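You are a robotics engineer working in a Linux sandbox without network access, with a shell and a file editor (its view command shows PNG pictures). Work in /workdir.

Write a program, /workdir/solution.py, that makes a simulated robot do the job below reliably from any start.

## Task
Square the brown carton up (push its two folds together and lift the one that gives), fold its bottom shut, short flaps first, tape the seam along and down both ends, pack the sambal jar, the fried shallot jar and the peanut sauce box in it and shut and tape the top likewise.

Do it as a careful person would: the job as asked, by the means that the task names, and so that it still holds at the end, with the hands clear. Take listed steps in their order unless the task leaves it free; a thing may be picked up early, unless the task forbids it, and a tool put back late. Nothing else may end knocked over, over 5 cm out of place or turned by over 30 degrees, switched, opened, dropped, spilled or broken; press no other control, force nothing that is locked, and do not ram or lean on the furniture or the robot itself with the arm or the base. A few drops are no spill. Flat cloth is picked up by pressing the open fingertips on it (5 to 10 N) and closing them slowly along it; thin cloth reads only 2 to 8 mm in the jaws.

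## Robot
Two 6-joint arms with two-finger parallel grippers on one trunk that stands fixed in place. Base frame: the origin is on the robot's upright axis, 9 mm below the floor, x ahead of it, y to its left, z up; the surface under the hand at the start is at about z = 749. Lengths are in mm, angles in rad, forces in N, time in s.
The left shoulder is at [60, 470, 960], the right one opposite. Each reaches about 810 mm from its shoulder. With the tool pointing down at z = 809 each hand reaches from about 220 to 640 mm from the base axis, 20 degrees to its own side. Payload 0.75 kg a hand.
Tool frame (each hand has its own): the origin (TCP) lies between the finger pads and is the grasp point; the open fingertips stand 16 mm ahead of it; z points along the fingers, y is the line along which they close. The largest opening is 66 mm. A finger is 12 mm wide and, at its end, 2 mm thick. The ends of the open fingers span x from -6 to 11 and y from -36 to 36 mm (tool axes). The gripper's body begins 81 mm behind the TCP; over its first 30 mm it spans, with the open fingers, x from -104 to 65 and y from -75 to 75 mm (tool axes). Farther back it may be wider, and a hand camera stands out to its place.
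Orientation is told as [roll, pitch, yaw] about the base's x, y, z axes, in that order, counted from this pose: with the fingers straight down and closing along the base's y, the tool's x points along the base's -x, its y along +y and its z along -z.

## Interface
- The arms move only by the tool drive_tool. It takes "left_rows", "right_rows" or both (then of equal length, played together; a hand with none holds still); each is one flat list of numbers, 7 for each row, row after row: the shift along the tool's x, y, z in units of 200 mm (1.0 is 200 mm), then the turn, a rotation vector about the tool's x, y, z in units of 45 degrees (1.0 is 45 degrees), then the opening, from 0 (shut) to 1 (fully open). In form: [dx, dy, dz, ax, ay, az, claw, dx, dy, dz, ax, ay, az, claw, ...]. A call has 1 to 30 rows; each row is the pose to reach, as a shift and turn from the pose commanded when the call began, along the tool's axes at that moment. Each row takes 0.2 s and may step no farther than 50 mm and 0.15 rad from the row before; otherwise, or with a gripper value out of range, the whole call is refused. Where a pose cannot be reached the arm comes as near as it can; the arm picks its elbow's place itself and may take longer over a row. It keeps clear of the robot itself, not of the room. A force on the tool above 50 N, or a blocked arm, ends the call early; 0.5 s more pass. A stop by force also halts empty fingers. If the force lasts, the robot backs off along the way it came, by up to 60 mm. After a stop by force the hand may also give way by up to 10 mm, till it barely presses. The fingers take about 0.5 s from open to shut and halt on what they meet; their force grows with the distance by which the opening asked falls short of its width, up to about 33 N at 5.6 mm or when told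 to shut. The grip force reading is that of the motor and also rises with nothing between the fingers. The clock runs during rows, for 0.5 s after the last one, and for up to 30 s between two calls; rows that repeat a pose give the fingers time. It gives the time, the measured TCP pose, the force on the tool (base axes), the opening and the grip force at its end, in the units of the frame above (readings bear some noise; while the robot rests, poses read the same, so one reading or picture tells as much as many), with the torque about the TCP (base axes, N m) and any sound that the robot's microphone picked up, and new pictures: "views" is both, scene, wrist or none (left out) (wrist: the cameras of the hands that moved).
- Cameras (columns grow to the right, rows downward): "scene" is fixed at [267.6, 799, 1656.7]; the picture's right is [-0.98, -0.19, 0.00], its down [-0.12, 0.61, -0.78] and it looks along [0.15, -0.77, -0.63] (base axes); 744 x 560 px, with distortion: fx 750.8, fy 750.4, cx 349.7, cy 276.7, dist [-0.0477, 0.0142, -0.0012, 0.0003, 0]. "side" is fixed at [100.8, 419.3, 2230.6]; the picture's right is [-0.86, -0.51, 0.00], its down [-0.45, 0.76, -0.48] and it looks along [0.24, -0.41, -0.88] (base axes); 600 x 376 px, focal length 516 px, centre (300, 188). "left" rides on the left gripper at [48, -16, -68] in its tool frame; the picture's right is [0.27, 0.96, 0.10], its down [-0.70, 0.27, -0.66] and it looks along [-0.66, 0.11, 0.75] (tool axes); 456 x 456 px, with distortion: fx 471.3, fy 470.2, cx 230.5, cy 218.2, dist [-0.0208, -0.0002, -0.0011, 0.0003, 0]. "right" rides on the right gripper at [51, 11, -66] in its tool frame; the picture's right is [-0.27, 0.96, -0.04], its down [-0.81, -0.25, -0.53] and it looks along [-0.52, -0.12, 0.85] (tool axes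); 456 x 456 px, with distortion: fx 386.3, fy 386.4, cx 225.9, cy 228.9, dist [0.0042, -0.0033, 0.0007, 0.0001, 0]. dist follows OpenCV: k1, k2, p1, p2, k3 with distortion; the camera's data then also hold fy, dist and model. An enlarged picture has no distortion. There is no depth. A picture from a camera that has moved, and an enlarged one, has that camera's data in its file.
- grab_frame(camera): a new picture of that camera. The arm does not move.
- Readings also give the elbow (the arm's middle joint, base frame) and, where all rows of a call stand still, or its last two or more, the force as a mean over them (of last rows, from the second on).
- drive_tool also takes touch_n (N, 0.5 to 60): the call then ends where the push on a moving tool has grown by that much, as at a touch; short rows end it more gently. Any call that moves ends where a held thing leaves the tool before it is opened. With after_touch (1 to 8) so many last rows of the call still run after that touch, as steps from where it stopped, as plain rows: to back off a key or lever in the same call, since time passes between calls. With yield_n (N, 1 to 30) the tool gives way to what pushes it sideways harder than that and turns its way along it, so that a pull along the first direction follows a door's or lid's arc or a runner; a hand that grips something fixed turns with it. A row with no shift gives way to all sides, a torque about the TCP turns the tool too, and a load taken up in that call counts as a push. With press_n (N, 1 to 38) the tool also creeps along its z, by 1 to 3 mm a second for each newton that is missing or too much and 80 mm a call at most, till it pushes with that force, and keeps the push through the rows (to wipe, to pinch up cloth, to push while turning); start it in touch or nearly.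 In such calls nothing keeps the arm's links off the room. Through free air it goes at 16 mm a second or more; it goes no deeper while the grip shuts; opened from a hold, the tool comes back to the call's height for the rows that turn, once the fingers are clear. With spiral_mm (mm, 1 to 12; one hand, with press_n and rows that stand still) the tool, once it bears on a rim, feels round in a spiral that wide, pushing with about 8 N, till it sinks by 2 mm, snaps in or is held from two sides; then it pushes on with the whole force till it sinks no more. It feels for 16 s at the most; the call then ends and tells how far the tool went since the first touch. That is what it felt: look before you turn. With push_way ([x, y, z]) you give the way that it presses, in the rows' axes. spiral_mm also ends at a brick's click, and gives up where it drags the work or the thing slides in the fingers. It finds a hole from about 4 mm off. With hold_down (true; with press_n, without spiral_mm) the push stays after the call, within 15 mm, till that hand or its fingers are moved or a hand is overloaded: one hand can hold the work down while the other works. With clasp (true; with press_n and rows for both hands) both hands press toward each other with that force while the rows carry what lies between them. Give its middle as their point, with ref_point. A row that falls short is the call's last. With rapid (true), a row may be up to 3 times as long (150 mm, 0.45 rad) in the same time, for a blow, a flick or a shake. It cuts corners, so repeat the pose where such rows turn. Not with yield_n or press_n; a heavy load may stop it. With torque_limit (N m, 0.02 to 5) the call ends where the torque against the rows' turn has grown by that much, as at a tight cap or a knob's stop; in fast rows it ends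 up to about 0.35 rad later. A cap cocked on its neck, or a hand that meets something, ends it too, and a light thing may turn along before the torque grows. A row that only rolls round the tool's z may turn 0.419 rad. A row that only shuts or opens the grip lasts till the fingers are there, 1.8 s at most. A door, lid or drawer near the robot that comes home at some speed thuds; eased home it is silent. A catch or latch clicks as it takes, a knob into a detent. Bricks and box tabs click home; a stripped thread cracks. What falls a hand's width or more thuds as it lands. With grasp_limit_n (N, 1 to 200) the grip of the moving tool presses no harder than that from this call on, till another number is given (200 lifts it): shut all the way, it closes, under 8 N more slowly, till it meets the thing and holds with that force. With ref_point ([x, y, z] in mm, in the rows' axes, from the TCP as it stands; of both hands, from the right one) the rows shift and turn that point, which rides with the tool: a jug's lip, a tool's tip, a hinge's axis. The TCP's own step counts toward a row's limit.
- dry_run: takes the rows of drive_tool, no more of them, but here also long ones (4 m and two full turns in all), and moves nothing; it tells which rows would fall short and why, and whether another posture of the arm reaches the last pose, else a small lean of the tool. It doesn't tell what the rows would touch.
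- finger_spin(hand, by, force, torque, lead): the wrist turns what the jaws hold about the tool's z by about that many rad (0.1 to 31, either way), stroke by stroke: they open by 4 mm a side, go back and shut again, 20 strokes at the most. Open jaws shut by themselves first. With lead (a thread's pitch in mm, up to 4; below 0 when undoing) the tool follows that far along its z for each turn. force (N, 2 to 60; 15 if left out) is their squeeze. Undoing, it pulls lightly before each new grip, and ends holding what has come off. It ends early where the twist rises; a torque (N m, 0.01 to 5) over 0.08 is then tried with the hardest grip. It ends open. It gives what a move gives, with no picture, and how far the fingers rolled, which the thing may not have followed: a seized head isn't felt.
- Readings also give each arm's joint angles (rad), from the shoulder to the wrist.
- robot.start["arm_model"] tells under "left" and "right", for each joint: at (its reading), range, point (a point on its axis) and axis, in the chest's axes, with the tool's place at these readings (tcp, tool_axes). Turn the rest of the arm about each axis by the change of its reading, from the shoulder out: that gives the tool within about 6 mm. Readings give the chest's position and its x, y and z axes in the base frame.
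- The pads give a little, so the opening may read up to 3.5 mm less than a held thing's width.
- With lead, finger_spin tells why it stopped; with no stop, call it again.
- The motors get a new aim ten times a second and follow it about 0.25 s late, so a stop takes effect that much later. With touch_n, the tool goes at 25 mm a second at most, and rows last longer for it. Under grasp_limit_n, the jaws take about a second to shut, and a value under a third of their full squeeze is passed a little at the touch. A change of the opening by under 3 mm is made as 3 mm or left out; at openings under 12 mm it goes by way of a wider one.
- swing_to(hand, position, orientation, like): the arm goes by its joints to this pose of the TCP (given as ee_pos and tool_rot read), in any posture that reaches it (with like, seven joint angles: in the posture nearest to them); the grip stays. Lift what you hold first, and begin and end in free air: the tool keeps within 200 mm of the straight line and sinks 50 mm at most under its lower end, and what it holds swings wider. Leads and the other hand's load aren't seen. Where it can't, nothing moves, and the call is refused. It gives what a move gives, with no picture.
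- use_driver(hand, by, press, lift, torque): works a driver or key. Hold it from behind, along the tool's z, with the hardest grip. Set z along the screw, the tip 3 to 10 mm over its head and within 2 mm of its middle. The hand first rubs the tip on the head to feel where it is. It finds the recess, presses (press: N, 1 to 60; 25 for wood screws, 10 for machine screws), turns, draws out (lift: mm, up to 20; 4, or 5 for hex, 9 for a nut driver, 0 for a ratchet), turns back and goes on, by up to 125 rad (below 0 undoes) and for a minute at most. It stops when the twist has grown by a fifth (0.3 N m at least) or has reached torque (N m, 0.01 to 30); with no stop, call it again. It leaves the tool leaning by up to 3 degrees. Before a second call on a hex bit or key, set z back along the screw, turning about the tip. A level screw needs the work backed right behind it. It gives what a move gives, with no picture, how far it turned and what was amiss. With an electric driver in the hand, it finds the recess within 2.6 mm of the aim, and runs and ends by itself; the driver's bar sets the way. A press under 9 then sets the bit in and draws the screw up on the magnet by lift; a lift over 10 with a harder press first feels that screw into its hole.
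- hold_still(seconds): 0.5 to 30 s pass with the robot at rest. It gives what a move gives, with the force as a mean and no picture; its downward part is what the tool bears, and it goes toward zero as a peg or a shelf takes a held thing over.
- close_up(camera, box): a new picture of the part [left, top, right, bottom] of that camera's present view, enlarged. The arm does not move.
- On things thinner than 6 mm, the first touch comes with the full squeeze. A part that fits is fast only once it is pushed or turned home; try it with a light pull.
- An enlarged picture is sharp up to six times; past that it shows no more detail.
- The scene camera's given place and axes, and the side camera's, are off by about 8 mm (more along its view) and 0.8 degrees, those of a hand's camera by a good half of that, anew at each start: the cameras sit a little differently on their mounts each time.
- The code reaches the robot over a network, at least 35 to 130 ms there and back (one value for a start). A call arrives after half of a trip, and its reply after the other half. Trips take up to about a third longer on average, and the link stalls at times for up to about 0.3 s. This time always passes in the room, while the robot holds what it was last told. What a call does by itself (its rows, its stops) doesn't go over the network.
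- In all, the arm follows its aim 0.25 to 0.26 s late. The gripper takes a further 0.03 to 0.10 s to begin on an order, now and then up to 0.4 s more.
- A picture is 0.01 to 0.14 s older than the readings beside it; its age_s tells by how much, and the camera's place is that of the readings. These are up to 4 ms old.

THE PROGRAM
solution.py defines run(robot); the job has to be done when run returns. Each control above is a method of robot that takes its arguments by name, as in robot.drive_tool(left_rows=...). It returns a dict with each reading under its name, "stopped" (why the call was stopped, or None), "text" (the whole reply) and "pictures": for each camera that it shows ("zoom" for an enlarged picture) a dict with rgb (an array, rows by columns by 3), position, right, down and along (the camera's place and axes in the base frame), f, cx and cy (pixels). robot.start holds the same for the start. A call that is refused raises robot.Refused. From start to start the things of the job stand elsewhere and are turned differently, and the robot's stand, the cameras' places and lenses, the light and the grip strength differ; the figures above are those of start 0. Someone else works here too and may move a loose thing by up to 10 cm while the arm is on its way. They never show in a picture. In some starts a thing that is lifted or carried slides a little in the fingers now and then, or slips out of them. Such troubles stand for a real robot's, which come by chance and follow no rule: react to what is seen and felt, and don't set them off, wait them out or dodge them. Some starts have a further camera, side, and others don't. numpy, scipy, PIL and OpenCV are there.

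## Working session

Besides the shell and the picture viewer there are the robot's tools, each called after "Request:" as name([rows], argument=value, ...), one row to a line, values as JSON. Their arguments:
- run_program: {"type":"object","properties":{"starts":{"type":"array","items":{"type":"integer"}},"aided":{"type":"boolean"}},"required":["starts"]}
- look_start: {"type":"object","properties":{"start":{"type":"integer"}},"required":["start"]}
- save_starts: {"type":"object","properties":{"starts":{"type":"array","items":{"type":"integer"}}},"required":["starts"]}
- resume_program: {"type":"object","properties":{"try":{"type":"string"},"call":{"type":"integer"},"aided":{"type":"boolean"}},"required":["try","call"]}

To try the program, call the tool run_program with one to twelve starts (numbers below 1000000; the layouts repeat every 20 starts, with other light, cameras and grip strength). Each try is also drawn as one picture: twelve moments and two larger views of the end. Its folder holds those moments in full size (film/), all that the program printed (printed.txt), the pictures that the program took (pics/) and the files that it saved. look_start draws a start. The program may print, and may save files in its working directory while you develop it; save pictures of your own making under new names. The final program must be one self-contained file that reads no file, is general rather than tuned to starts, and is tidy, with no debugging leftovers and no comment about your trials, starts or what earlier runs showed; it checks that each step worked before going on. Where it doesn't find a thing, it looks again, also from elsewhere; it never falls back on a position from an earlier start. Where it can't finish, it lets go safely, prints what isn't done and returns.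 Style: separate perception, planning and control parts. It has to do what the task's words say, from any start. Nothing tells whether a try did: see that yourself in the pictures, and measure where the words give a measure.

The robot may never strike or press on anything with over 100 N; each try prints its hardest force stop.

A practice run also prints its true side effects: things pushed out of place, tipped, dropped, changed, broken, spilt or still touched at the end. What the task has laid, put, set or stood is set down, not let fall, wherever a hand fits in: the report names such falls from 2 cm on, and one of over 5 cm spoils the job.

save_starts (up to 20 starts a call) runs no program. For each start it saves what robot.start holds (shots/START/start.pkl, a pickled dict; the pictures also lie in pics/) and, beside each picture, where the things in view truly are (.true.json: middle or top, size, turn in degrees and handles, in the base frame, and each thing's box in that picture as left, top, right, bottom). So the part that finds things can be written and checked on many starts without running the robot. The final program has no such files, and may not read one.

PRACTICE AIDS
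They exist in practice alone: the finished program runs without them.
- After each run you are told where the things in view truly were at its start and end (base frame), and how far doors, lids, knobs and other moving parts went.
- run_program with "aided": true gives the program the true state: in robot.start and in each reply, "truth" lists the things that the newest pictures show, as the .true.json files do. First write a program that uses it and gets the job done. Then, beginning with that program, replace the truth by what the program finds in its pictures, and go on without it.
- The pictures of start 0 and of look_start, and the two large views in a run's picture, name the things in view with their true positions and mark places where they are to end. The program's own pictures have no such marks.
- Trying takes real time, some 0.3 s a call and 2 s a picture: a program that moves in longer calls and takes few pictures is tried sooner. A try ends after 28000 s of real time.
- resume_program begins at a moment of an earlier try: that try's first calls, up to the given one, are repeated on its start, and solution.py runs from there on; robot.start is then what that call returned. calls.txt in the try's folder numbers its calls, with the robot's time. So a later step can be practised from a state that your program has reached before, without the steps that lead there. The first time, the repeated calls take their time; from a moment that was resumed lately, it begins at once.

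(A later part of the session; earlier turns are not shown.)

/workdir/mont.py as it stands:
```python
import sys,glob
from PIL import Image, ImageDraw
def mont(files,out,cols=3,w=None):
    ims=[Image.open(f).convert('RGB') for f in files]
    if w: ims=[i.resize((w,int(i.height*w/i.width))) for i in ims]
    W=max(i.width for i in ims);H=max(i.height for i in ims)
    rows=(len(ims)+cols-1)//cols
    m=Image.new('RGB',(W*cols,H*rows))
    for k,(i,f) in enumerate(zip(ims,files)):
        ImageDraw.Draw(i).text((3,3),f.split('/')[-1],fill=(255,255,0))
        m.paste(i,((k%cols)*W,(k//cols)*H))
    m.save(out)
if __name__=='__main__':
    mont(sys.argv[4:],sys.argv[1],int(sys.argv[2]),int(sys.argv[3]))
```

View /workdir/tmp/a.png

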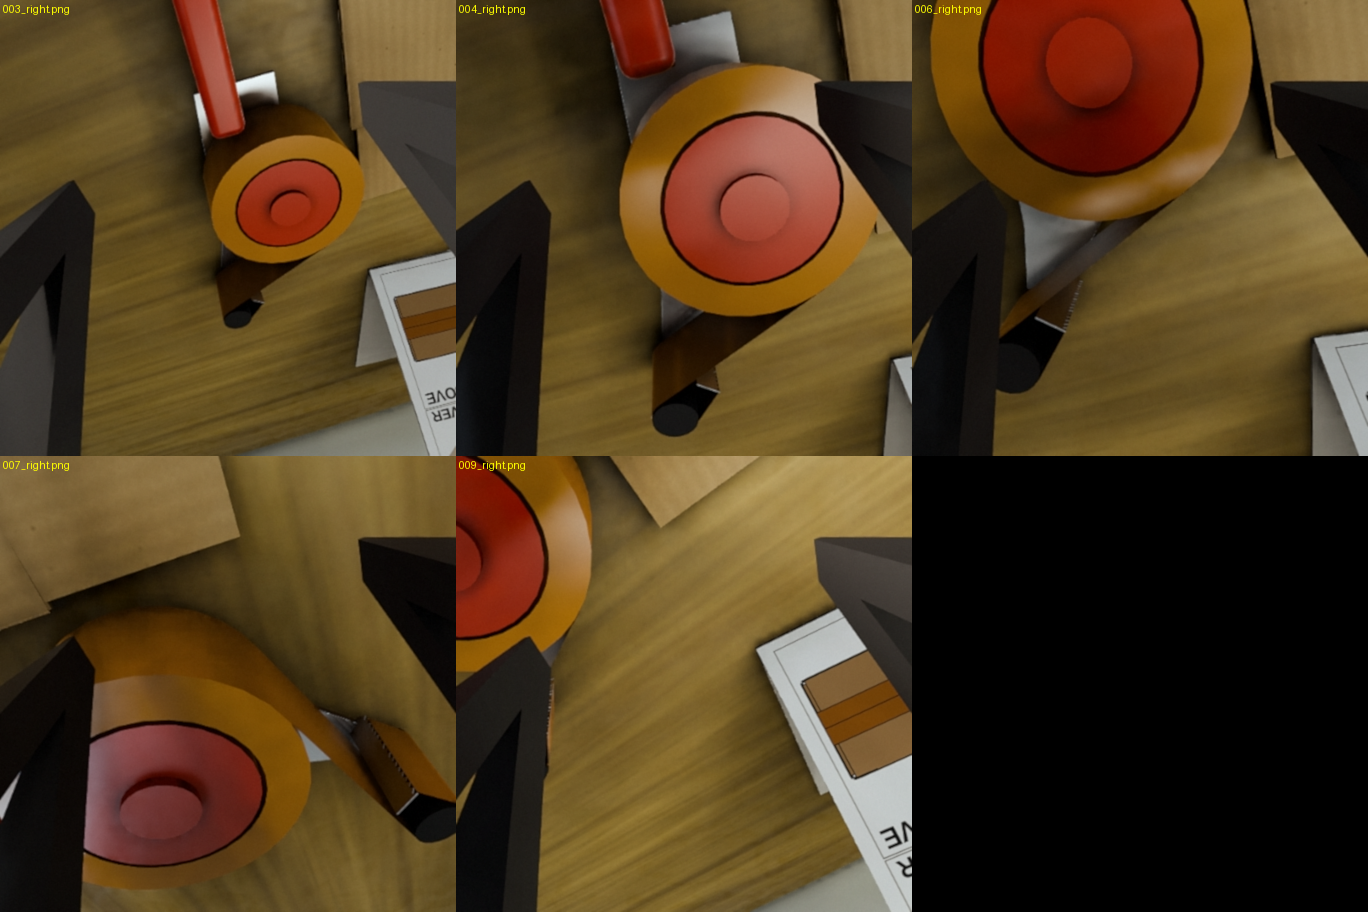

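```bash
cd /workdir; mkdir -p src exp; cat > src/base0.py <<'EOF'
import time, json, pickle
import numpy as np, cv2
from scipy.spatial.transform import Rotation as Rot
np.set_printoptions(precision=2, suppress=True, linewidth=200)
HANDS=('left','right')
UP=np.array([0,0,1.])
R_DOWN=np.diag([-1.,1,-1])
SHOULDER={'left':np.array([60,470,960.]),'right':np.array([60,-470,960.])}
SIGN={'left':np.array([-1,1,1,-1,1,-1.]),'right':np.ones(6)}
LO=np.array([-3.054,-1.815,0.035,-3.054,-1.8326,-3.054]); HI=np.array([3.054,1.2217,3.1067,3.054,2.199,3.054])
def vec(*a): return np.array(a,float)
def unit(v): v=np.asarray(v,float); return v/np.linalg.norm(v)
def rot(axis,ang): return cv2.Rodrigues(unit(axis)*ang)[0]
def rotvec(R): return Rot.from_matrix(R).as_rotvec()
def expm(w): return cv2.Rodrigues(np.asarray(w,float))[0]
def rx(a): c,s=np.cos(a),np.sin(a); return np.array([[1,0,0],[0,c,-s],[0,s,c]])
def ry(a): c,s=np.cos(a),np.sin(a); return np.array([[c,0,s],[0,1,0],[-s,0,c]])
def rz(a): c,s=np.cos(a),np.sin(a); return np.array([[c,-s,0],[s,c,0],[0,0,1]])
rad=np.radians; deg=np.degrees
FL=np.array([[0,0,1],[0,1,0],[-1,0,0.]])
def fk(h,q):
    R=rz(q[0])@ry(q[1]); e=SHOULDER[h]+R@vec(60,0,300)
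    R=R@ry(q[2]-np.pi/2); w=e+300*R[:,0]
    R=R@rx(q[3])@ry(q[4])@rx(q[5])
    return w+200*R[:,0],R@FL,e,w
def ik(h,p,R,near=None):
    """returns q, margin (rad; <0 unreachable)"""
    w=p-200*R[:,2]-SHOULDER[h]
    q0=np.arctan2(w[1],w[0]); r=np.hypot(w[0],w[1]); d=np.hypot(r,w[2])
    a=np.hypot(60,300); off=np.arctan2(60,300)
    c=(d*d-a*a-300**2)/(2*a*300)
    if abs(c)>1: return None,-1-(d-a-300)/100
    bend=np.arccos(c)
    up=np.arctan2(r,w[2])-np.arctan2(300*np.sin(bend),a+300*c)
    q1=up-off; q2=bend+off
    M=(rz(q0)@ry(q1+q2-np.pi/2)).T@R@FL.T
    q4=np.arccos(np.clip(M[0,0],-1,1)); q3=np.arctan2(M[1,0],-M[2,0]); q5=np.arctan2(M[0,1],M[0,2])
    wrap=lambda x:(x+np.pi)%(2*np.pi)-np.pi
    q=vec(q0,q1,q2,q3,q4,q5)
    if near is not None:
        qb=vec(q0,q1,q2,wrap(q3+np.pi),-q4,wrap(q5+np.pi))
        q=near+wrap(q-near); qb=near+wrap(qb-near)
        if np.abs(qb-near).sum()<np.abs(q-near).sum(): q=qb
    return q,min((q-LO).min(),(HI-q).min(),bend)
def tool(z,y):
    z=unit(z); y=np.asarray(y,float); y=unit(y-z*(y@z)); return np.c_[np.cross(y,z),y,z]
def toolx(z,x):
    z=unit(z); x=np.asarray(x,float); x=unit(x-z*(x@z)); return np.c_[x,np.cross(z,x),z]
class Rig:
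    def __init__(s,robot):
        s.robot=robot; s.r=robot.start; s.truth={}; s.pics=robot.start.get('pictures',{}); s.n=0
        if 'left_ee_pos' not in s.r: s.r=robot.hold_still(seconds=0.5)
        s.note(robot.start)
        s.cmd={h:s.pose(h) for h in HANDS}
        s.claw={h:(0. if s.r[h+'_finger_force']>10 else min(1,max(0,s.r[h+'_opening']/66))) for h in HANDS}
    def note(s,r):
        if 'left_ee_pos' in r: s.r=r
        for t in r.get('truth',[]): s.truth[t['name']]=dict(t,n=s.n)
        s.n+=1
        return r
    def pose(s,h): return vec(*s.r[h+'_ee_pos']),Rot.from_euler('xyz',s.r[h+'_tool_rot']).as_matrix()@R_DOWN
    def q(s,h): return np.delete(vec(*s.r[h+'_joint angles']),2)*SIGN[h]
    def force(s,h): return vec(*s.r.get(h+'_mean force',s.r[h+'_wrist_force']))
    def swing(s,h,p,R,q=None):
        if q is None: q,m=ik(h,p,R)
        kw={} if q is None else dict(like=[float(x) for x in np.insert(q*SIGN[h],2,0)])
        r=s.note(s.robot.swing_to(hand=h,position=[float(x) for x in p],orientation=[float(x) for x in Rot.from_matrix(R@R_DOWN).as_euler('xyz')],**kw))
        s.cmd[h]=(np.array(p,float),R); s.extra(r)
    def extra(s,r):
        odd=[l for l in r['text'].split('\n') if not l.startswith(('left_','right_','chest','time')) and 'joints allow' not in l]
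        if odd or r['stopped']: print('  !!',s.n,r['stopped'],odd)
        return odd
    def move(s,left=None,right=None,speed=150,turn=0.6,hold=0,**kw):
        """waypoints (p,R) or (p,R,claw); both lists same length"""
        ways={h:(w if isinstance(w,list) else [w]) for h,w in (('left',left),('right',right)) if w is not None}
        N=max(len(w) for w in ways.values())
        cur={h:(*s.cmd[h],s.claw[h]) for h in ways}; dense={h:[] for h in ways}
        for i in range(N):
            nxt={}
            for h,w in ways.items():
                g=w[min(i,len(w)-1)]; nxt[h]=(np.asarray(g[0],float),g[1],g[2] if len(g)>2 else cur[h][2])
            n=int(max(1,*[np.ceil(max(np.linalg.norm(nxt[h][0]-cur[h][0])/(speed*.2),np.linalg.norm(rotvec(cur[h][1].T@nxt[h][1]))/(turn*.2))) for h in ways]))
            for h in ways:
                w=rotvec(cur[h][1].T@nxt[h][1])
                for k in range(1,n+1): dense[h].append((cur[h][0]+(nxt[h][0]-cur[h][0])*k/n,cur[h][1]@expm(w*k/n),nxt[h][2]))
            cur=nxt
        for h in ways:
            dense[h]+=[dense[h][-1]]*hold
            q=s.q(h); worst=9
            for p,R,_ in dense[h]:
                q2,m=ik(h,p,R,q)
                if m<worst: worst=m; wq=q2; wp=p
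                if q2 is not None: q=q2
            if worst<0.02: print('  !! reach',h,worst,wp,wq)
        n=len(next(iter(dense.values())))
        for a in range(0,n,30):
            args={}
            for h in ways:
                p0,R0=s.cmd[h]; rows=[]
                for p,R,c in dense[h][a:a+30]: rows+=[*(R0.T@(p-p0)/200),*(rotvec(R0.T@R)/(np.pi/4)),c]
                args[h+'_rows']=[float(x) for x in rows]
            r=s.note(s.robot.drive_tool(**args,**kw))
            odd=s.extra(r)
            for h in ways:
                p,R,c=dense[h][a:a+30][-1]; s.cmd[h]=(p,R); s.claw[h]=c
            if r['stopped'] or any('out of reach' in l for l in odd):
                for h in ways: s.cmd[h]=s.pose(h)
                return False
        return True
    def grip(s,h,c,hold=2,**kw): return s.move(**{h:(*s.cmd[h],c)},hold=hold,**kw)
    def shift(s,h,d,**kw): return s.move(**{h:(s.cmd[h][0]+d,s.cmd[h][1])},**kw)
    def wait(s,t): return s.note(s.robot.hold_still(seconds=t))
    def shot(s,cam,name=None):
        r=s.note(s.robot.grab_frame(camera=cam)); p=r['pictures'][cam]; s.pics[cam]=p
        if name: cv2.imwrite(name+'.png',p['rgb'][...,::-1])
        return p
    def zoom(s,cam,P,size,name=None):
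        if cam not in s.pics: s.shot(cam)
        c=s.pics[cam]; d=P-c['position']; z=d@c['along']
        u=c['cx']+c['f']*(d@c['right'])/z; v=c['cy']+c['f']*(d@c['down'])/z; H,W=c['rgb'].shape[:2]
        a=min(size/2*c['f']/z,H/2); b=a*W/H
        u=np.clip(u,b,W-b); v=np.clip(v,a,H-a)
        r=s.note(s.robot.close_up(camera=cam,box=[int(u-b),int(v-a),int(u+b),int(v+a)])); p=r['pictures']['zoom']
        if name: cv2.imwrite(name+'.png',p['rgb'][...,::-1])
        return p
    def state(s,tag=''):
        T=s.truth; o=f'[{s.n-1}] {tag}: '
        c=T.get('brown carton')
        if c: o+=f"carton {c['centre']} yaw {c['yaw']} tilt {c.get('tilt')} ({s.n-1-c['n']}) "
        for n,t in sorted(T.items()):
            if 'now' in t: o+=''.join(w[0] for w in n.split()[2:])+f"={t['now']:.0f}{'*' if t['n']!=s.n-1 else ''} "
        print(o)
    def arms(s,*hs):
        for h in hs or HANDS:
            p,R=s.pose(h); print('     ',h,'p',p,'err',p-s.cmd[h][0],'rerr',deg(rotvec(R@s.cmd[h][1].T)),'F',s.force(h),'M',s.r[h+'_moment'],'open',s.r[h+'_opening'],s.r[h+'_finger_force'])
def tip(P,R,c=None):
    p=np.asarray(P,float)-16*R[:,2]
    return (p,R) if c is None else (p,R,c)
EOF
cat > exp/e1.py <<'EOF'
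def run(robot):
    g=Rig(robot); T=g.truth
    for h in HANDS:
        p,R=g.pose(h); f=fk(h,g.q(h)); print(h,f[0]-p,deg(rotvec(f[1].T@R)),ik(h,p,R)[0]-g.q(h))
    c=T['brown carton']; z0=c['foot_top_z'][0]; O=vec(*c['centre'][:2],z0); u=vec(np.cos(rad(c['yaw'])),np.sin(rad(c['yaw'])),0); v=np.cross(UP,u)
    W=lambda a,b,z:O+a*u+b*v+z*UP
    RL=toolx(u*np.sin(rad(50))-UP*np.cos(rad(50)),-UP); RR=toolx(-u*np.sin(rad(45))-UP*np.cos(rad(45)),-UP)
    g.move(left=(*g.cmd['left'],0),right=(*g.cmd['right'],0),hold=3)
    g.swing('right',*tip(W(275,0,120),RR)); g.arms()
    g.swing('left',*tip(W(-125,0,120),RL)); g.arms()
    g.move(left=tip(W(-125,0,30),RL),right=tip(W(275,0,30),RR),hold=2); g.arms()
    for z in (20,15,10,5,0,-5):
        g.move(left=tip(W(-125,0,z),RL),right=tip(W(275,0,z),RR),hold=2); print(z); g.arms()
    g.zoom('scene',W(275,0,60),250,'z0')
    g.zoom('scene',W(-125,0,60),250,'z1')
    g.move(left=tip(W(-103,0,2),RL),right=tip(W(250,0,2),RR),speed=40,hold=2); g.arms(); g.state('near')
    for a in (240,235,230,225):
        g.move(right=tip(W(a,0,2),RR),speed=40,hold=2); g.arms(); g.state(f'push {a}')
    g.zoom('scene',W(100,0,60),400,'z2')
    for a in (10,20,30,45,60,75,90):
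        g.move(right=tip(W(100+122*np.cos(rad(a)),0,122*np.sin(rad(a))),RR),speed=60,hold=2); g.arms('right'); g.state(f'arc {a}')
    g.zoom('scene',W(0,0,60),400,'z3')
    for a in (75,60):
        g.move(right=tip(W(100+122*np.cos(rad(a)),0,122*np.sin(rad(a))),RR),speed=60,hold=2); g.state(f'arc {a}')
    g.move(right=tip(W(280,0,100),RR),speed=40,hold=2); g.state(f'off')
    g.wait(5); g.state('wait')
    g.zoom('scene',W(0,0,60),400,'z4'); g.state('pic')
EOF
cat > mk.sh <<'EOF'
#!/bin/bash
cat "$@" > /workdir/solution.py && python3 -m py_compile /workdir/solution.py
EOF
chmod +x mk.sh; ./mk.sh src/base0.py exp/e1.py
```

```text
(no output)
```

Request:
run_program(starts=[1], aided=true)

```text
start 1: the program ran to its end; ended at 49 s after 31 calls; force stops 2, the hardest at 58 N; side effects: none; picture: runs/004_start1/film.png
truly, at the start (base frame, mm): brown carton middle [431.0, -157.0, 732.0], turned -104.0 degrees; sambal jar middle [399.0, 157.0, 767.0], turned -88.0 degrees; brown carton inside top [390.0, -147.0, 804.0], turned -104.0 degrees; fried shallot jar middle [419.0, 230.0, 767.0], turned -68.0 degrees; peanut sauce box middle [544.0, 101.0, 750.0], turned 100.0 degrees; brown carton left bottom flap middle [361.0, -109.0, 738.0], turned to 0.0 degrees (shut 90.0, open 0.0); brown carton front bottom flap middle [350.0, -137.0, 732.0], turned to 0.0 degrees (shut 90.0, open 0.0); brown carton left wall middle [438.0, -128.0, 738.0], turned to 2.0 degrees (shut 90.0, open 0.0); brown carton back bottom flap middle [317.0, -273.0, 741.0], turned to 0.0 degrees (shut 90.0, open 0.0); brown carton back wall middle [398.0, -293.0, 741.0], turned to 178.0 degrees (shut 90.0, open 0.0); brown carton right bottom flap middle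 [314.0, -304.0, 735.0], turned to -0.0 degrees (shut 90.0, open 0.0); brown carton left top flap middle [516.0, -146.0, 738.0], turned to 0.0 degrees (shut 90.0, open 0.0); brown carton front top flap middle [513.0, -177.0, 732.0], turned to 0.0 degrees (shut 90.0, open 0.0); brown carton right wall middle [391.0, -322.0, 735.0], turned to 2.0 degrees (shut 90.0, open 0.0); brown carton back top flap middle [480.0, -313.0, 741.0], turned to 0.0 degrees (shut 90.0, open 0.0); brown carton right top flap middle [469.0, -341.0, 735.0], turned to -0.0 degrees (shut 90.0, open 0.0)
truly, at the end (base frame, mm): sambal jar middle [399.0, 157.0, 767.0], turned -88.0 degrees; brown carton inside top [395.0, -126.0, 804.0], turned -104.0 degrees; fried shallot jar middle [419.0, 230.0, 767.0], turned -68.0 degrees; peanut sauce box middle [544.0, 101.0, 750.0], turned 100.0 degrees; brown carton left wall middle [443.0, -107.0, 738.0], turned to 2.0 degrees (shut 90.0, open 0.0); brown carton left top flap middle [521.0, -126.0, 738.0], turned to 0.0 degrees (shut 90.0, open 0.0); brown carton left bottom flap middle [366.0, -87.0, 738.0], turned to 0.0 degrees (shut 90.0, open 0.0); brown carton front top flap middle [517.0, -156.0, 732.0], turned to 0.0 degrees (shut 90.0, open 0.0); brown carton front bottom flap middle [354.0, -115.0, 732.0], turned to 0.0 degrees (shut 90.0, open 0.0); brown carton right wall middle [394.0, -301.0, 735.0], turned to 2.0 degrees (shut 90.0, open 0.0); brown carton right bottom flap middle [317.0, -281.0, 735.0], turned to -0.0 degrees (shut 90.0, open 0.0); brown carton right top flap middle [472.0, -320.0, 735.0], turned to -0.0 degrees (shut 90.0, open 0.0); brown carton back wall middle [402.0, -272.0, 741.0], turned to 178.0 degrees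 (shut 90.0, open 0.0); brown carton back bottom flap middle [320.0, -251.0, 741.0], turned to 0.0 degrees (shut 90.0, open 0.0); brown carton back top flap middle [483.0, -292.0, 741.0], turned to 0.0 degrees (shut 90.0, open 0.0); red tape gun middle [535.0, -551.0, 759.0], turned 60.0 degrees
truly, parts that move: brown carton left bottom flap turns from 90 (shut) to 0 (open) degrees: 0 at the start, 0 to 0 on the way, 0 at the end; brown carton front bottom flap turns from 90 (shut) to 0 (open) degrees: 0 at the start, 0 to 0 on the way, 0 at the end; brown carton left wall turns from 90 (shut) to 0 (open) degrees: 2 at the start, 2 to 2 on the way, 2 at the end; brown carton back bottom flap turns from 90 (shut) to 0 (open) degrees: 0 at the start, 0 to 0 on the way, 0 at the end; brown carton back wall turns from 90 (shut) to 0 (open) degrees: 178 at the start, 178 to 178 on the way, 178 at the end; brown carton right bottom flap turns from 90 (shut) to 0 (open) degrees: -0 at the start, -0 to -0 on the way, -0 at the end; brown carton left top flap turns from 90 (shut) to 0 (open) degrees: 0 at the start, 0 to 0 on the way, 0 at the end; brown carton front top flap turns from 90 (shut) to 0 (open) degrees: 0 at the start, 0 to 0 on the way, 0 at the end
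f=0 lw=2 rbf=-0 rtf=-0 rw=2 
  !! 22 None ['stops so far: 2, the hardest at 58 N']
      right p [ 379.  -370.8  800.7] err [ 0.49 -3.28 -1.61] rerr [-0.43  0.03 -0.45] F [ 5.97 -1.79 -6.98] M [-0.09, -0.11, -0.02] open 0.0 0.1
[21] arc 30: carton [436.0, -136.0, 732.0] yaw -104.0 tilt 0 (0) bbf=0 btf=0 bw=178 fbf=0 ftf=0 lbf=0 ltf=0 lw=2 rbf=-0 rtf=-0 rw=2 
  !! 23 None ['stops so far: 2, the hardest at 58 N']
      right p [ 379.8 -351.   824.5] err [-3.4  -2.29 -3.08] rerr [-0.34  0.59 -0.4 ] F [ 1.65 -1.43 -6.53] M [0.07, -0.06, 0.01] open 0.0 0.1
[22] arc 45: carton [436.0, -136.0, 732.0] yaw -104.0 tilt 0 (0) bbf=0 btf=0 bw=178 fbf=0 ftf=0 lbf=0 ltf=0 lw=2 rbf=-0 rtf=-0 rw=2 
  !! 24 None ['stops so far: 2, the hardest at 58 N']
      right p [ 384.7 -327.3  839.9] err [-4.61 -3.1  -7.07] rerr [-0.45  1.09 -0.36] F [-1.74 -1.34 -6.55] M [0.14, -0.05, 0.07] open 0.0 0.1
[23] arc 60: carton [436.0, -136.0, 732.0] yaw -104.0 tilt 0 (0) bbf=0 btf=0 bw=178 fbf=0 ftf=0 lbf=0 ltf=0 lw=2 rbf=-0 rtf=-0 rw=2 
  !! 25 None ['stops so far: 2, the hardest at 58 N']
      right p [ 391.5 -298.3  851.3] err [-4.93 -2.65 -7.86] rerr [-0.64  1.05 -0.27] F [-1.65 -1.49 -5.85] M [0.06, 0.02, 0.09] open 0.0 0.1
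[24] arc 75: carton [436.0, -136.0, 732.0] yaw -104.0 tilt 0 (0) bbf=0 btf=0 bw=178 fbf=0 ftf=0 lbf=0 ltf=0 lw=2 rbf=-0 rtf=-0 rw=2 
  !! 26 None ['stops so far: 2, the hardest at 58 N']
      right p [ 400.5 -268.6  860.3] err [-3.57 -3.59 -3.01] rerr [-0.83  0.08 -0.03] F [-7.56 -3.08  1.87] M [-0.02, -0.04, 0.23] open 0.0 0.1
[25] arc 90: carton [436.0, -136.0, 732.0] yaw -104.0 tilt 0 (0) bbf=0 btf=0 bw=178 fbf=0 ftf=0 lbf=0 ltf=0 lw=2 rbf=-0 rtf=-0 rw=2 
  !! 28 None ['stops so far: 2, the hardest at 58 N']
[27] arc 75: carton [436.0, -136.0, 732.0] yaw -104.0 tilt 0 (0) bbf=0 btf=0 bw=178 fbf=0 ftf=0 lbf=0 ltf=0 lw=2 rbf=-0 rtf=-0 rw=2 
  !! 29 None ['stops so far: 2, the hardest at 58 N']
[28] arc 60: carton [436.0, -136.0, 732.0] yaw -104.0 tilt 0 (0) bbf=0 btf=0 bw=178 fbf=0 ftf=0 lbf=0 ltf=0 lw=2 rbf=-0 rtf=-0 rw=2 
  !! 30 None ['stops so far: 2, the hardest at 58 N']
[29] off: carton [436.0, -136.0, 732.0] yaw -104.0 tilt 0 (0) bbf=0 btf=0 bw=178 fbf=0 ftf=0 lbf=0 ltf=0 lw=2 rbf=-0 rtf=-0 rw=2 
[30] wait: carton [436.0, -136.0, 732.0] yaw -104.0 tilt 0 (0) bbf=0 btf=0 bw=178 fbf=0 ftf=0 lbf=0 ltf=0 lw=2 rbf=-0 rtf=-0 rw=2 
[31] pic: carton [436.0, -136.0, 732.0] yaw -104.0 tilt 0 (0) bbf=0 btf=0 bw=178 fbf=0 ftf=0 lbf=0 ltf=0 lw=2 rbf=-0 rtf=-0 rw=2
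```

```bash
cd /workdir; head -50 runs/004_start1/printed.txt | cut -c1-250; python3 mont.py tmp/a.png 3 600 runs/004_start1/z[012].png
```

```text
left [ 0.1  -0.46 -0.48] [-0.02 -0.11  0.03] [-0. -0.  0.  0. -0.  0.]
right [ 0.05  0.66 -0.03] [ 0.11 -0.01 -0.01] [-0. -0.  0. -0.  0. -0.]
      left p [389.6 146.9 954.2] err [-0.2  0.1  0. ] rerr [0.   0.11 0.  ] F [-0.1 -1.2  0. ] M [0.04, 0.18, 0.02] open 0.0 25.5
      right p [ 359.7 -432.8  855.9] err [-2.03  2.01 -5.41] rerr [0.12 1.23 0.33] F [ 7.6 -2.1 -2.9] M [0.05, 0.12, 0.05] open 0.0 26.2
      left p [457.3 -20.7 846.2] err [ -6.91   3.12 -14.08] rerr [ 1.43  1.42 -0.33] F [-14.   10.2   3.3] M [0.12, 0.07, -0.05] open 0.0 26.2
      right p [ 359.8 -432.8  855.9] err [-1.93  2.01 -5.41] rerr [0.09 1.15 0.25] F [ 7.4 -2.5 -4.2] M [0.05, 0.13, 0.03] open 0.0 25.3
      left p [456.8 -20.7 757.3] err [ -7.41   3.12 -12.98] rerr [ 1.34  1.29 -0.45] F [-13.46   9.93   5.4 ] M [0.06, 0.11, -0.03] open 0.0 25.4
      right p [ 357.4 -431.4  770.2] err [-4.33  3.41 -1.11] rerr [ 0.21  1.12 -0.04] F [-4.47  1.86  4.23] M [0.13, 0.09, 0.08] open 0.0 26.1
20
      left p [456.7 -20.6 747.7] err [ -7.51   3.22 -12.58] rerr [ 1.37  1.4  -0.23] F [-13.19  10.17   6.46] M [0.07, 0.11, -0.07] open 0.0 25.8
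      right p [ 356.3 -431.1  759.6] err [-5.43  3.71 -1.71] rerr [0.21 1.12 0.13] F [-4.68  2.45  5.31] M [0.11, 0.08, 0.06] open 0.0 25.7
15
      left p [457.7 -21.4 746. ] err [-6.51  2.42 -9.28] rerr [ 1.08  1.42 -0.31] F [-14.73  12.46   9.42] M [0.13, -0.01, 0.05] open 0.0 25.4
      right p [ 356.2 -430.9  753.5] err [-5.53  3.91 -2.81] rerr [0.21 1.12 0.13] F [-4.68  2.56  5.67] M [0.15, 0.06, 0.06] open 0.0 25.4
10
      left p [458.8 -22.3 746. ] err [-5.41  1.52 -4.28] rerr [ 0.71  1.35 -0.25] F [-16.86  14.72  12.97] M [0.11, -0.01, 0.09] open 0.0 25.6
      right p [ 356.5 -432.3  749.1] err [-5.23  2.51 -2.21] rerr [0.19 1.04 0.05] F [-4.07  2.64  5.16] M [0.13, 0.1, 0.05] open 0.0 26.0
5
      left p [459.7 -22.9 745.9] err [-4.51  0.92  0.62] rerr [ 0.29  1.29 -0.48] F [-16.83  16.34  16.29] M [0.18, 0.08, 0.07] open 0.0 25.3
      right p [ 356.6 -432.4  747.5] err [-5.13  2.41  1.19] rerr [0.71 0.78 0.11] F [-7.97  1.13 15.74] M [-0.08, 0.15, 0.01] open 0.0 25.6
0
      left p [460.1 -23.1 745.6] err [-4.11  0.72  5.32] rerr [-0.08  1.45 -0.58] F [-19.79  19.99  21.22] M [0.23, 0.02, 0.25] open 0.0 25.6
      right p [ 356.8 -432.7  747. ] err [-4.93  2.11  5.69] rerr [1.44 0.42 0.07] F [-14.26  -1.99  31.13] M [-0.14, 0.2, -0.11] open 0.0 25.5
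-5
      left p [460.9 -23.8 745.3] err [-3.31  0.02 10.02] rerr [-0.52  1.59 -0.8 ] F [-20.37  21.51  24.51] M [0.22, 0.09, 0.15] open 0.0 26.4
      right p [ 356.7 -433.   747. ] err [-5.03  1.81 10.69] rerr [1.69 0.23 0.29] F [-17.13  -3.33  38.66] M [-0.19, 0.24, -0.01] open 0.0 26.0
  !! reach left 0.00297384903204323 [458.88 -45.17 742.28] [-0.7   1.22  0.82 -1.02  0.94  1.69]
  !! 14 stopped in row 5 (right hand): the force on the tool passed its limit at 58 N (the readings are from after the stop); the commanded pose is now the measured one ['stops so far: 1, the hardest at 58 N', 'stopped in row 5 (right hand): the forc
      left p [467.7 -29.1 745.9] err [0. 0. 0.] rerr [0. 0. 0.] F [ 6.2 -3.9 -1.3] M [0.02, 0.07, 0.2] open 0.0 25.7
      right p [ 355.2 -431.1  748.2] err [0. 0. 0.] rerr [0. 0. 0.] F [-3.5  1.2  4.3] M [0.13, 0.08, 0.07] open 0.0 0.0
[13] near: carton [431.0, -157.0, 732.0] yaw -104.0 tilt 0 (0) bbf=0 btf=0 bw=178 fbf=0 ftf=0 lbf=0 ltf=0 lw=2 rbf=-0 rtf=-0 rw=2 
  !! 15 stopped in row 6 (right hand): the force on the tool passed its limit at 50 N (the readings are from after the stop); the commanded pose is now the measured one ['stops so far: 2, the hardest at 58 N', 'stopped in row 6 (right hand): the forc
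      left p [467.3 -28.9 745.9] err [-0.4  0.2  0. ] rerr [ 0.07  0.06 -0.2 ] F [-7.5  5.   2.4] M [-0.02, -0.08, 0.06] open 0.0 25.6
      right p [ 367.3 -429.4  748. ] err [0. 0. 0.] rerr [0. 0. 0.] F [-0.5  1.   0.8] M [-0.12, 0.01, -0.07] open 0.0 0.0
[14] push 240: carton [431.0, -157.0, 732.0] yaw -104.0 tilt 0 (0) bbf=0 btf=0 bw=178 fbf=0 ftf=0 lbf=0 ltf=0 lw=2 rbf=-0 rtf=-0 rw=2 
  !! 16 None ['stops so far: 2, the hardest at 58 N']
      left p [467.5 -28.7 745.7] err [-0.2  0.4 -0.2] rerr [ 0.17 -0.03 -0.06] F [-0.84  0.63  0.48] M [-0.03, 0.01, -0.01] open 0.0 25.5
      right p [ 376.  -422.   747.7] err [  4.59 -26.     4.39] rerr [-0.42 -0.77 -4.26] F [-13.35 -18.61  19.53] M [-0.09, 0.06, 0.19] open 0.0 0.2
[15] push 235: carton [431.0, -157.0, 732.0] yaw -104.0 tilt 0 (0) bbf=0 btf=0 bw=178 fbf=0 ftf=0 lbf=0 ltf=0 lw=2 rbf=-0 rtf=-0 rw=2 
  !! 17 None ['stops so far: 2, the hardest at 58 N']
      left p [467.5 -28.7 745.8] err [-0.2  0.4 -0.1] rerr [ 0.13  0.05 -0.2 ] F [-1.14  1.16  0.51] M [-0.05, 0.0, 0.0] open 0.0 25.9
      right p [ 378.4 -417.4  747.9] err [  5.78 -26.25   4.59] rerr [-0.56 -0.86 -4.09] F [-12.65 -18.38  19.07] M [-0.22, 0.06, 0.19] open 0.0 0.0
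[16] push 230: carton [431.0, -157.0, 732.0] yaw -104.0 tilt 0 (0) bbf=0 btf=0 bw=178 fbf=0 ftf=0 lbf=0 ltf=0 lw=2 rbf=-0 rtf=-0 rw=2 
  !! 18 None ['stops so far: 2, the hardest at 58 N']
      left p [467.5 -28.7 745.7] err [-0.2  0.4 -0.2] rerr [ 0.17 -0.04 -0.11] F [-1.18  0.8   0.78] M [0.01, -0.08, -0.01] open 0.0 25.7
      right p [ 380.2 -415.1  747.8] err [  6.37 -28.81   4.49] rerr [-0.47 -0.96 -4.57] F [-11.67 -20.53  21.16] M [-0.09, 0.11, 0.14] open 0.0 0.0
[17] push 225: carton [431.0, -157.0, 732.0] yaw -104.0 tilt 0 (0) bbf=0 btf=0 bw=178 fbf=0 ftf=0 lbf=0 ltf=0 lw=2 rbf=-0 rtf=-0 rw=2 
  !! 20 None ['stops so far: 2, the hardest at 58 N']
      right p [ 375.4 -385.4  759.1] err [ 0.4  -3.82 -3.4 ] rerr [-0.43  0.03 -0.45] F [ 5.3  -1.44 -8.33] M [-0.14, -0.08, -0.08] open 0.0 0.1
[19] arc 10: carton [436.0, -136.0, 732.0] yaw -104.0 tilt 0 (0) bbf=0 btf=0 bw=178 fbf=0 ftf=0 lbf=0 ltf=0 lw=2 rbf=-0 rtf=-0 rw=2 
```

View /workdir/tmp/a.png

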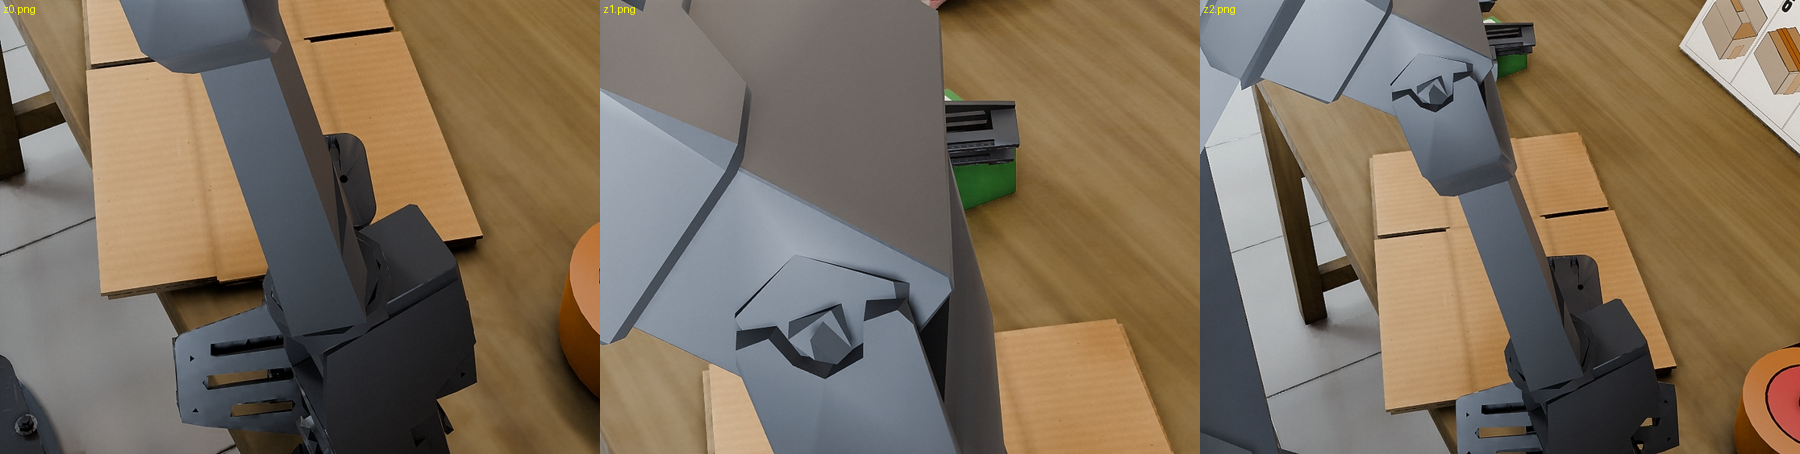

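```bash
cd /workdir; sed -i "s/and 'joints allow' not in l\]/and 'joints allow' not in l and 'stops so far' not in l and not l.startswith('stopped in')]/" src/base0.py
cat > exp/e2.py <<'EOF'
def run(robot):
    g=Rig(robot); g.shot('scene'); T=g.truth
    c=T['brown carton left wall']; z0=T['sambal jar']['foot_top_z'][0]; O=vec(*c['pivot'][:2],z0)
    rng=np.random.default_rng(int(O[0])); data=[]; 
    home={'left':vec(280,520,1050),'right':vec(280,-520,1050)}
    mount={}
    for h in HANDS:
        p,R=g.pose(h); c=robot.start['pictures'][h]; mount[h]=(R.T@(c['position']-p),R.T@c['along'])
        g.swing(h,home[h],R_DOWN)
    fixed=[g.shot('scene'),g.zoom('scene',O,480),g.shot('side'),g.zoom('side',O,480)]
    truth=dict(g.truth)
    for h in HANDS:
        k=0
        while k<26:
            p=vec(rng.uniform(230,480),rng.uniform(-450,100)+(O[1]+200)*.5+(200 if h=='left' else 0),z0+rng.uniform(140,400))
            R=expm([rng.normal()*.5,rng.normal()*.4,0])@rz(rng.uniform(-2,2))@R_DOWN
            q,m=ik(h,p,R)
            if m<0.15 or q[4]<0.3 or R[2,2]>-0.35 or abs(q[3])>1.7: continue
            cp=p+R@mount[h][0]; d=R@mount[h][1]
            if d[2]>-0.5: continue
            hit=cp+d*(z0-cp[2])/d[2]
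            if np.linalg.norm(hit-O)>90: continue
            q0=g.q(h)
            try:
                way=[fk(h,q0+(q-q0)*t)[:2] for t in np.linspace(0,1,7)[1:]]
                if min(w[0][2] for w in way)<z0+130 or max(w[0][0] for w in way)>500: continue
                g.move(**{h:way},speed=220,turn=0.7,hold=1)
            except robot.Refused as e: print(e); continue
            pic=g.shot(h)
            data.append(dict(h=h,q0=q0,qc=q,q=g.q(h),pose=g.pose(h),pic=pic,F=g.force(h),M=g.r[h+'_moment'])); k+=1
        g.swing(h,home[h],R_DOWN)
    for t in g.truth: truth.setdefault(t,g.truth[t])
    pickle.dump(dict(data=data,fixed=fixed,truth=truth),open('cal.pkl','wb'))
EOF
./mk.sh src/base0.py exp/e2.py
```

```text
(no output)
```

Request:
run_program(starts=[3,11,23], aided=true)

```text
start 3: the program ran to its end; ended at 216 s after 113 calls; force stops 0; side effects: none; picture: runs/005_start3/film.png
truly, at the start (base frame, mm): brown carton middle [388.0, 18.0, 748.0], turned -61.0 degrees; sambal jar middle [327.0, 201.0, 783.0], turned -98.0 degrees; brown carton inside top [351.0, -2.0, 819.0], turned -61.0 degrees; fried shallot jar middle [276.0, 249.0, 783.0], turned -99.0 degrees; peanut sauce box middle [472.0, 241.0, 766.0], turned 111.0 degrees; brown carton front bottom flap middle [314.0, -23.0, 748.0], turned to 0.0 degrees (shut 90.0, open 0.0); brown carton left bottom flap middle [303.0, 6.0, 754.0], turned to 0.0 degrees (shut 90.0, open 0.0); brown carton back bottom flap middle [382.0, -145.0, 757.0], turned to 0.0 degrees (shut 90.0, open 0.0); brown carton left wall middle [373.0, 44.0, 754.0], turned to 2.0 degrees (shut 90.0, open 0.0); brown carton back wall middle [455.0, -105.0, 757.0], turned to 178.0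 degrees (shut 90.0, open 0.0); brown carton left top flap middle [443.0, 83.0, 754.0], turned to 0.0 degrees (shut 90.0, open 0.0); brown carton front top flap middle [461.0, 58.0, 748.0], turned to 0.0 degrees (shut 90.0, open 0.0); brown carton back top flap middle [529.0, -64.0, 757.0], turned to 0.0 degrees (shut 90.0, open 0.0); red tape gun middle [492.0, -331.0, 775.0], turned 65.0 degrees; checked tea towel middle [552.0, 524.0, 769.0], its own corners [[517.0, 593.0, 747.0], [633.0, 598.0, 747.0], [559.0, 464.0, 747.0], [419.0, 485.0, 747.0]], 21% lying open; carton leaflet middle [752.0, -10.0, 879.0], turned -82.0 degrees
truly, at the end (base frame, mm): brown carton middle [388.0, 18.0, 748.0], turned -61.0 degrees; sambal jar middle [327.0, 201.0, 783.0], turned -98.0 degrees; brown carton inside top [351.0, -2.0, 819.0], turned -61.0 degrees; fried shallot jar middle [276.0, 249.0, 783.0], turned -99.0 degrees; peanut sauce box middle [472.0, 241.0, 766.0], turned 111.0 degrees; checked tea towel middle [552.0, 524.0, 769.0], its own corners [[517.0, 593.0, 747.0], [633.0, 598.0, 747.0], [559.0, 464.0, 747.0], [419.0, 485.0, 747.0]], 21% lying open; red tape gun middle [492.0, -331.0, 775.0], turned 65.0 degrees
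truly, parts that move: brown carton front bottom flap turns from 90 (shut) to 0 (open) degrees: 0 at the start, 0 to 0 on the way, 0 at the end; brown carton left bottom flap turns from 90 (shut) to 0 (open) degrees: 0 at the start, 0 to 0 on the way, 0 at the end; brown carton back bottom flap turns from 90 (shut) to 0 (open) degrees: 0 at the start, 0 to 0 on the way, 0 at the end; brown carton left wall turns from 90 (shut) to 0 (open) degrees: 2 at the start, 2 to 2 on the way, 2 at the end; brown carton back wall turns from 90 (shut) to 0 (open) degrees: 178 at the start, 178 to 178 on the way, 178 at the end; brown carton left top flap turns from 90 (shut) to 0 (open) degrees: 0 at the start, 0 to 0 on the way, 0 at the end; brown carton front top flap turns from 90 (shut) to 0 (open) degrees: 0 at the start, 0 to 0 on the way, 0 at the end; brown carton back top flap turns from 90 (shut) to 0 (open) degrees: 0 at the start, 0 to 0 on the way, 0 at the end

start 11: the program ran to its end; ended at 205 s after 113 calls; force stops 0; side effects: none; picture: runs/005_start11/film.png
truly, at the start (base frame, mm): brown carton middle [401.0, -71.0, 749.0], turned -68.0 degrees; sambal jar middle [391.0, 219.0, 785.0], turned -80.0 degrees; brown carton inside top [362.0, -87.0, 821.0], turned -68.0 degrees; fried shallot jar middle [372.0, 146.0, 785.0], turned -81.0 degrees; peanut sauce box middle [507.0, 186.0, 768.0], turned 49.0 degrees; brown carton left bottom flap middle [316.0, -73.0, 756.0], turned to 0.0 degrees (shut 90.0, open 0.0); brown carton front bottom flap middle [324.0, -102.0, 749.0], turned to 0.0 degrees (shut 90.0, open 0.0); brown carton left top flap middle [464.0, -13.0, 756.0], turned to 0.0 degrees (shut 90.0, open 0.0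); brown carton left wall middle [390.0, -43.0, 756.0], turned to 2.0 degrees (shut 90.0, open 0.0); brown carton back bottom flap middle [376.0, -232.0, 758.0], turned to 0.0 degrees (shut 90.0, open 0.0); brown carton front top flap middle [479.0, -40.0, 749.0], turned to 0.0 degrees (shut 90.0, open 0.0); brown carton back wall middle [453.0, -201.0, 758.0], turned to 178.0 degrees (shut 90.0, open 0.0); brown carton back top flap middle [531.0, -170.0, 758.0], turned to 0.0 degrees (shut 90.0, open 0.0)
truly, at the end (base frame, mm): brown carton middle [401.0, -71.0, 749.0], turned -68.0 degrees; sambal jar middle [391.0, 219.0, 785.0], turned -80.0 degrees; brown carton inside top [362.0, -87.0, 821.0], turned -68.0 degrees; fried shallot jar middle [372.0, 146.0, 785.0], turned -81.0 degrees; peanut sauce box middle [507.0, 186.0, 768.0], turned 49.0 degrees; red tape gun middle [522.0, -502.0, 777.0], turned -2.0 degrees; brown carton right bottom flap middle [390.0, -258.0, 752.0], turned to -0.0 degrees (shut 90.0, open 0.0); brown carton back bottom flap middle [376.0, -232.0, 758.0], turned to 0.0 degrees (shut 90.0, open 0.0)
truly, parts that move: brown carton left bottom flap turns from 90 (shut) to 0 (open) degrees: 0 at the start, 0 to 0 on the way, 0 at the end; brown carton front bottom flap turns from 90 (shut) to 0 (open) degrees: 0 at the start, 0 to 0 on the way, 0 at the end; brown carton left top flap turns from 90 (shut) to 0 (open) degrees: 0 at the start, 0 to 0 on the way, 0 at the end; brown carton left wall turns from 90 (shut) to 0 (open) degrees: 2 at the start, 2 to 2 on the way, 2 at the end; brown carton back bottom flap turns from 90 (shut) to 0 (open) degrees: 0 at the start, 0 to 0 on the way, 0 at the end; brown carton front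 top flap turns from 90 (shut) to 0 (open) degrees: 0 at the start, 0 to 0 on the way, 0 at the end; brown carton back wall turns from 90 (shut) to 0 (open) degrees: 178 at the start, 178 to 178 on the way, 178 at the end; brown carton back top flap turns from 90 (shut) to 0 (open) degrees: 0 at the start, 0 to 0 on the way, 0 at the end

start 23: the program ran to its end; ended at 194 s after 114 calls; force stops 0; side effects: none; picture: runs/005_start23/film.png
truly, at the start (base frame, mm): brown carton middle [388.0, 18.0, 748.0], turned -61.0 degrees; sambal jar middle [327.0, 201.0, 783.0], turned -98.0 degrees; brown carton inside top [351.0, -2.0, 819.0], turned -61.0 degrees; fried shallot jar middle [276.0, 249.0, 783.0], turned -99.0 degrees; peanut sauce box middle [472.0, 241.0, 766.0], turned 111.0 degrees; brown carton front bottom flap middle [314.0, -23.0, 748.0], turned to 0.0 degrees (shut 90.0, open 0.0); brown carton left bottom flap middle [303.0, 6.0, 754.0], turned to 0.0 degrees (shut 90.0, open 0.0); brown carton left wall middle [373.0, 44.0, 754.0], turned to 2.0 degrees (shut 90.0, open 0.0); brown carton back bottom flap middle [382.0, -145.0, 757.0], turned to 0.0 degrees (shut 90.0, open 0.0); brown carton back wall middle [455.0, -105.0, 757.0], turned to 178.0 degrees (shut 90.0, open 0.0); brown carton left top flap middle [443.0, 83.0, 754.0], turned to 0.0 degrees (shut 90.0, open 0.0); brown carton front top flap middle [461.0, 58.0, 748.0], turned to 0.0 degrees (shut 90.0, open 0.0); brown carton back top flap middle [529.0, -64.0, 757.0], turned to 0.0 degrees (shut 90.0, open 0.0); red tape gun middle [492.0, -331.0, 775.0], turned 65.0 degrees; checked tea towel middle [552.0, 524.0, 769.0], its own corners [[517.0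, 593.0, 747.0], [632.0, 598.0, 747.0], [559.0, 464.0, 747.0], [419.0, 485.0, 747.0]], 21% lying open; carton leaflet middle [752.0, -10.0, 879.0], turned -82.0 degrees
truly, at the end (base frame, mm): brown carton middle [388.0, 18.0, 748.0], turned -61.0 degrees; sambal jar middle [327.0, 201.0, 783.0], turned -98.0 degrees; brown carton inside top [351.0, -2.0, 819.0], turned -61.0 degrees; fried shallot jar middle [276.0, 249.0, 783.0], turned -99.0 degrees; peanut sauce box middle [472.0, 241.0, 766.0], turned 111.0 degrees; checked tea towel middle [552.0, 524.0, 769.0], its own corners [[517.0, 593.0, 747.0], [632.0, 598.0, 747.0], [559.0, 464.0, 747.0], [419.0, 485.0, 747.0]], 21% lying open; red tape gun middle [492.0, -331.0, 775.0], turned 65.0 degrees
truly, parts that move: brown carton front bottom flap turns from 90 (shut) to 0 (open) degrees: 0 at the start, 0 to 0 on the way, 0 at the end; brown carton left bottom flap turns from 90 (shut) to 0 (open) degrees: 0 at the start, 0 to 0 on the way, 0 at the end; brown carton left wall turns from 90 (shut) to 0 (open) degrees: 2 at the start, 2 to 2 on the way, 2 at the end; brown carton back bottom flap turns from 90 (shut) to 0 (open) degrees: 0 at the start, 0 to 0 on the way, 0 at the end; brown carton back wall turns from 90 (shut) to 0 (open) degrees: 178 at the start, 178 to 178 on the way, 178 at the end; brown carton left top flap turns from 90 (shut) to 0 (open) degrees: 0 at the start, 0 to 0 on the way, 0 at the end; brown carton front top flap turns from 90 (shut) to 0 (open) degrees: 0 at the start, 0 to 0 on the way, 0 at the end; brown carton back top flap turns from 90 (shut) to 0 (open) degrees: 0 at the start, 0 to 0 on the way, 0 at the end
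```

```bash
cd /workdir; df -h . | tail -1; cat runs/005*/printed.txt; cat > tmp/an1.py <<'EOF'
import sys; sys.path.insert(0,'/workdir/src')
from base0 import *
for s in (3,11,23):
    D=pickle.load(open(f'/workdir/runs/005_start{s}/cal.pkl','rb'))
    for h in HANDS:
        d=[x for x in D['data'] if x['h']==h]
        E=np.array([x['q']-x['qc'] for x in d]); S=np.array([x['qc']-x['q0'] for x in d])
        def grav(q):
            def U(q):
                p,R,e,w=fk(h,q); return (0.8*(e[2]*.65)+0.8*(e[2]+w[2])/2+0.85*(w[2]+90*R[2,2]))*9.81e-3
            return np.array([(U(q+1e-4*np.eye(6)[i])-U(q))/1e-4 for i in range(6)])
        G=np.array([grav(x['q']) for x in d])
        print(s,h)
        for j in range(6):
            ok=np.abs(S[:,j])>0.05
            A=np.c_[np.sign(S[ok,j]),G[ok,j]+1e-9*np.arange(ok.sum()),np.ones(ok.sum())]
            if j in (0,5): A[:,1]=0
            c=np.linalg.lstsq(A,deg(E[ok,j]),rcond=None)[0]
            print('   j',j,c,'res',np.round(np.std(A@c-deg(E[ok,j])),2),'raw',np.round(np.std(deg(E[ok,j])),2))
EOF
python3 tmp/an1.py; python3 mont.py tmp/a.png 6 300 $(ls runs/005_start3/pics/*_left.png | head -13 | tail -12) $(ls runs/005_start3/pics/*_right.png | head -13| tail -12)
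```

```text
/dev/vda        252G  1.7G   80G   2% /
3 left
   j 0 [-0.25  0.   -0.01] res 0.13 raw 0.28
   j 1 [-0.83 -0.17 -0.11] res 0.33 raw 0.8
   j 2 [-0.54  0.15  1.14] res 0.64 raw 0.84
   j 3 [-0.08 -0.62 -0.06] res 0.14 raw 0.26
   j 4 [-0.13  0.13  0.01] res 0.41 raw 0.43
   j 5 [-0.29  0.    0.07] res 0.18 raw 0.34
3 right
   j 0 [-0.24  0.    0.01] res 0.12 raw 0.27
   j 1 [-0.68 -0.18 -0.18] res 0.17 raw 0.53
   j 2 [-0.39 -0.05  0.36] res 0.24 raw 0.45
   j 3 [-0.12 -0.56  0.05] res 0.17 raw 0.27
   j 4 [-0.14 -0.23 -0.01] res 0.21 raw 0.28
   j 5 [-0.42  0.   -0.09] res 0.23 raw 0.48
11 left
   j 0 [-0.17  0.   -0.06] res 0.16 raw 0.23
   j 1 [-0.75 -0.24 -0.6 ] res 0.16 raw 0.58
   j 2 [-0.33  0.12  0.84] res 0.28 raw 0.42
   j 3 [-0.06 -1.11 -0.06] res 0.13 raw 0.31
   j 4 [-0.07 -0.69  0.03] res 0.17 raw 0.23
   j 5 [-0.36  0.    0.04] res 0.15 raw 0.39
11 right
   j 0 [-0.1   0.    0.02] res 0.14 raw 0.17
   j 1 [-0.7  -0.17 -0.15] res 0.13 raw 0.56
   j 2 [-0.62 -0.01  0.53] res 0.27 raw 0.67
   j 3 [-0.15 -0.6  -0.  ] res 0.13 raw 0.29
   j 4 [-0.15 -0.52 -0.03] res 0.2 raw 0.29
   j 5 [-0.29  0.   -0.06] res 0.22 raw 0.37
23 left
   j 0 [-0.21  0.   -0.06] res 0.12 raw 0.24
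   j 1 [-0.72 -0.14  0.14] res 0.24 raw 0.68
   j 2 [-0.42 -0.33 -0.72] res 0.31 raw 0.54
   j 3 [-0.15 -0.72 -0.07] res 0.2 raw 0.33
   j 4 [-0.05 -0.3   0.06] res 0.21 raw 0.23
   j 5 [-0.27  0.    0.06] res 0.2 raw 0.33
23 right
   j 0 [-0.2  0.  -0. ] res 0.15 raw 0.25
   j 1 [-0.68 -0.16  0.02] res 0.18 raw 0.58
   j 2 [-0.38  0.18  1.03] res 0.23 raw 0.47
   j 3 [-0.2  -0.34 -0.08] res 0.17 raw 0.3
   j 4 [-0.02 -1.06  0.08] res 0.14 raw 0.26
   j 5 [-0.35  0.   -0.08] res 0.26 raw 0.43
```

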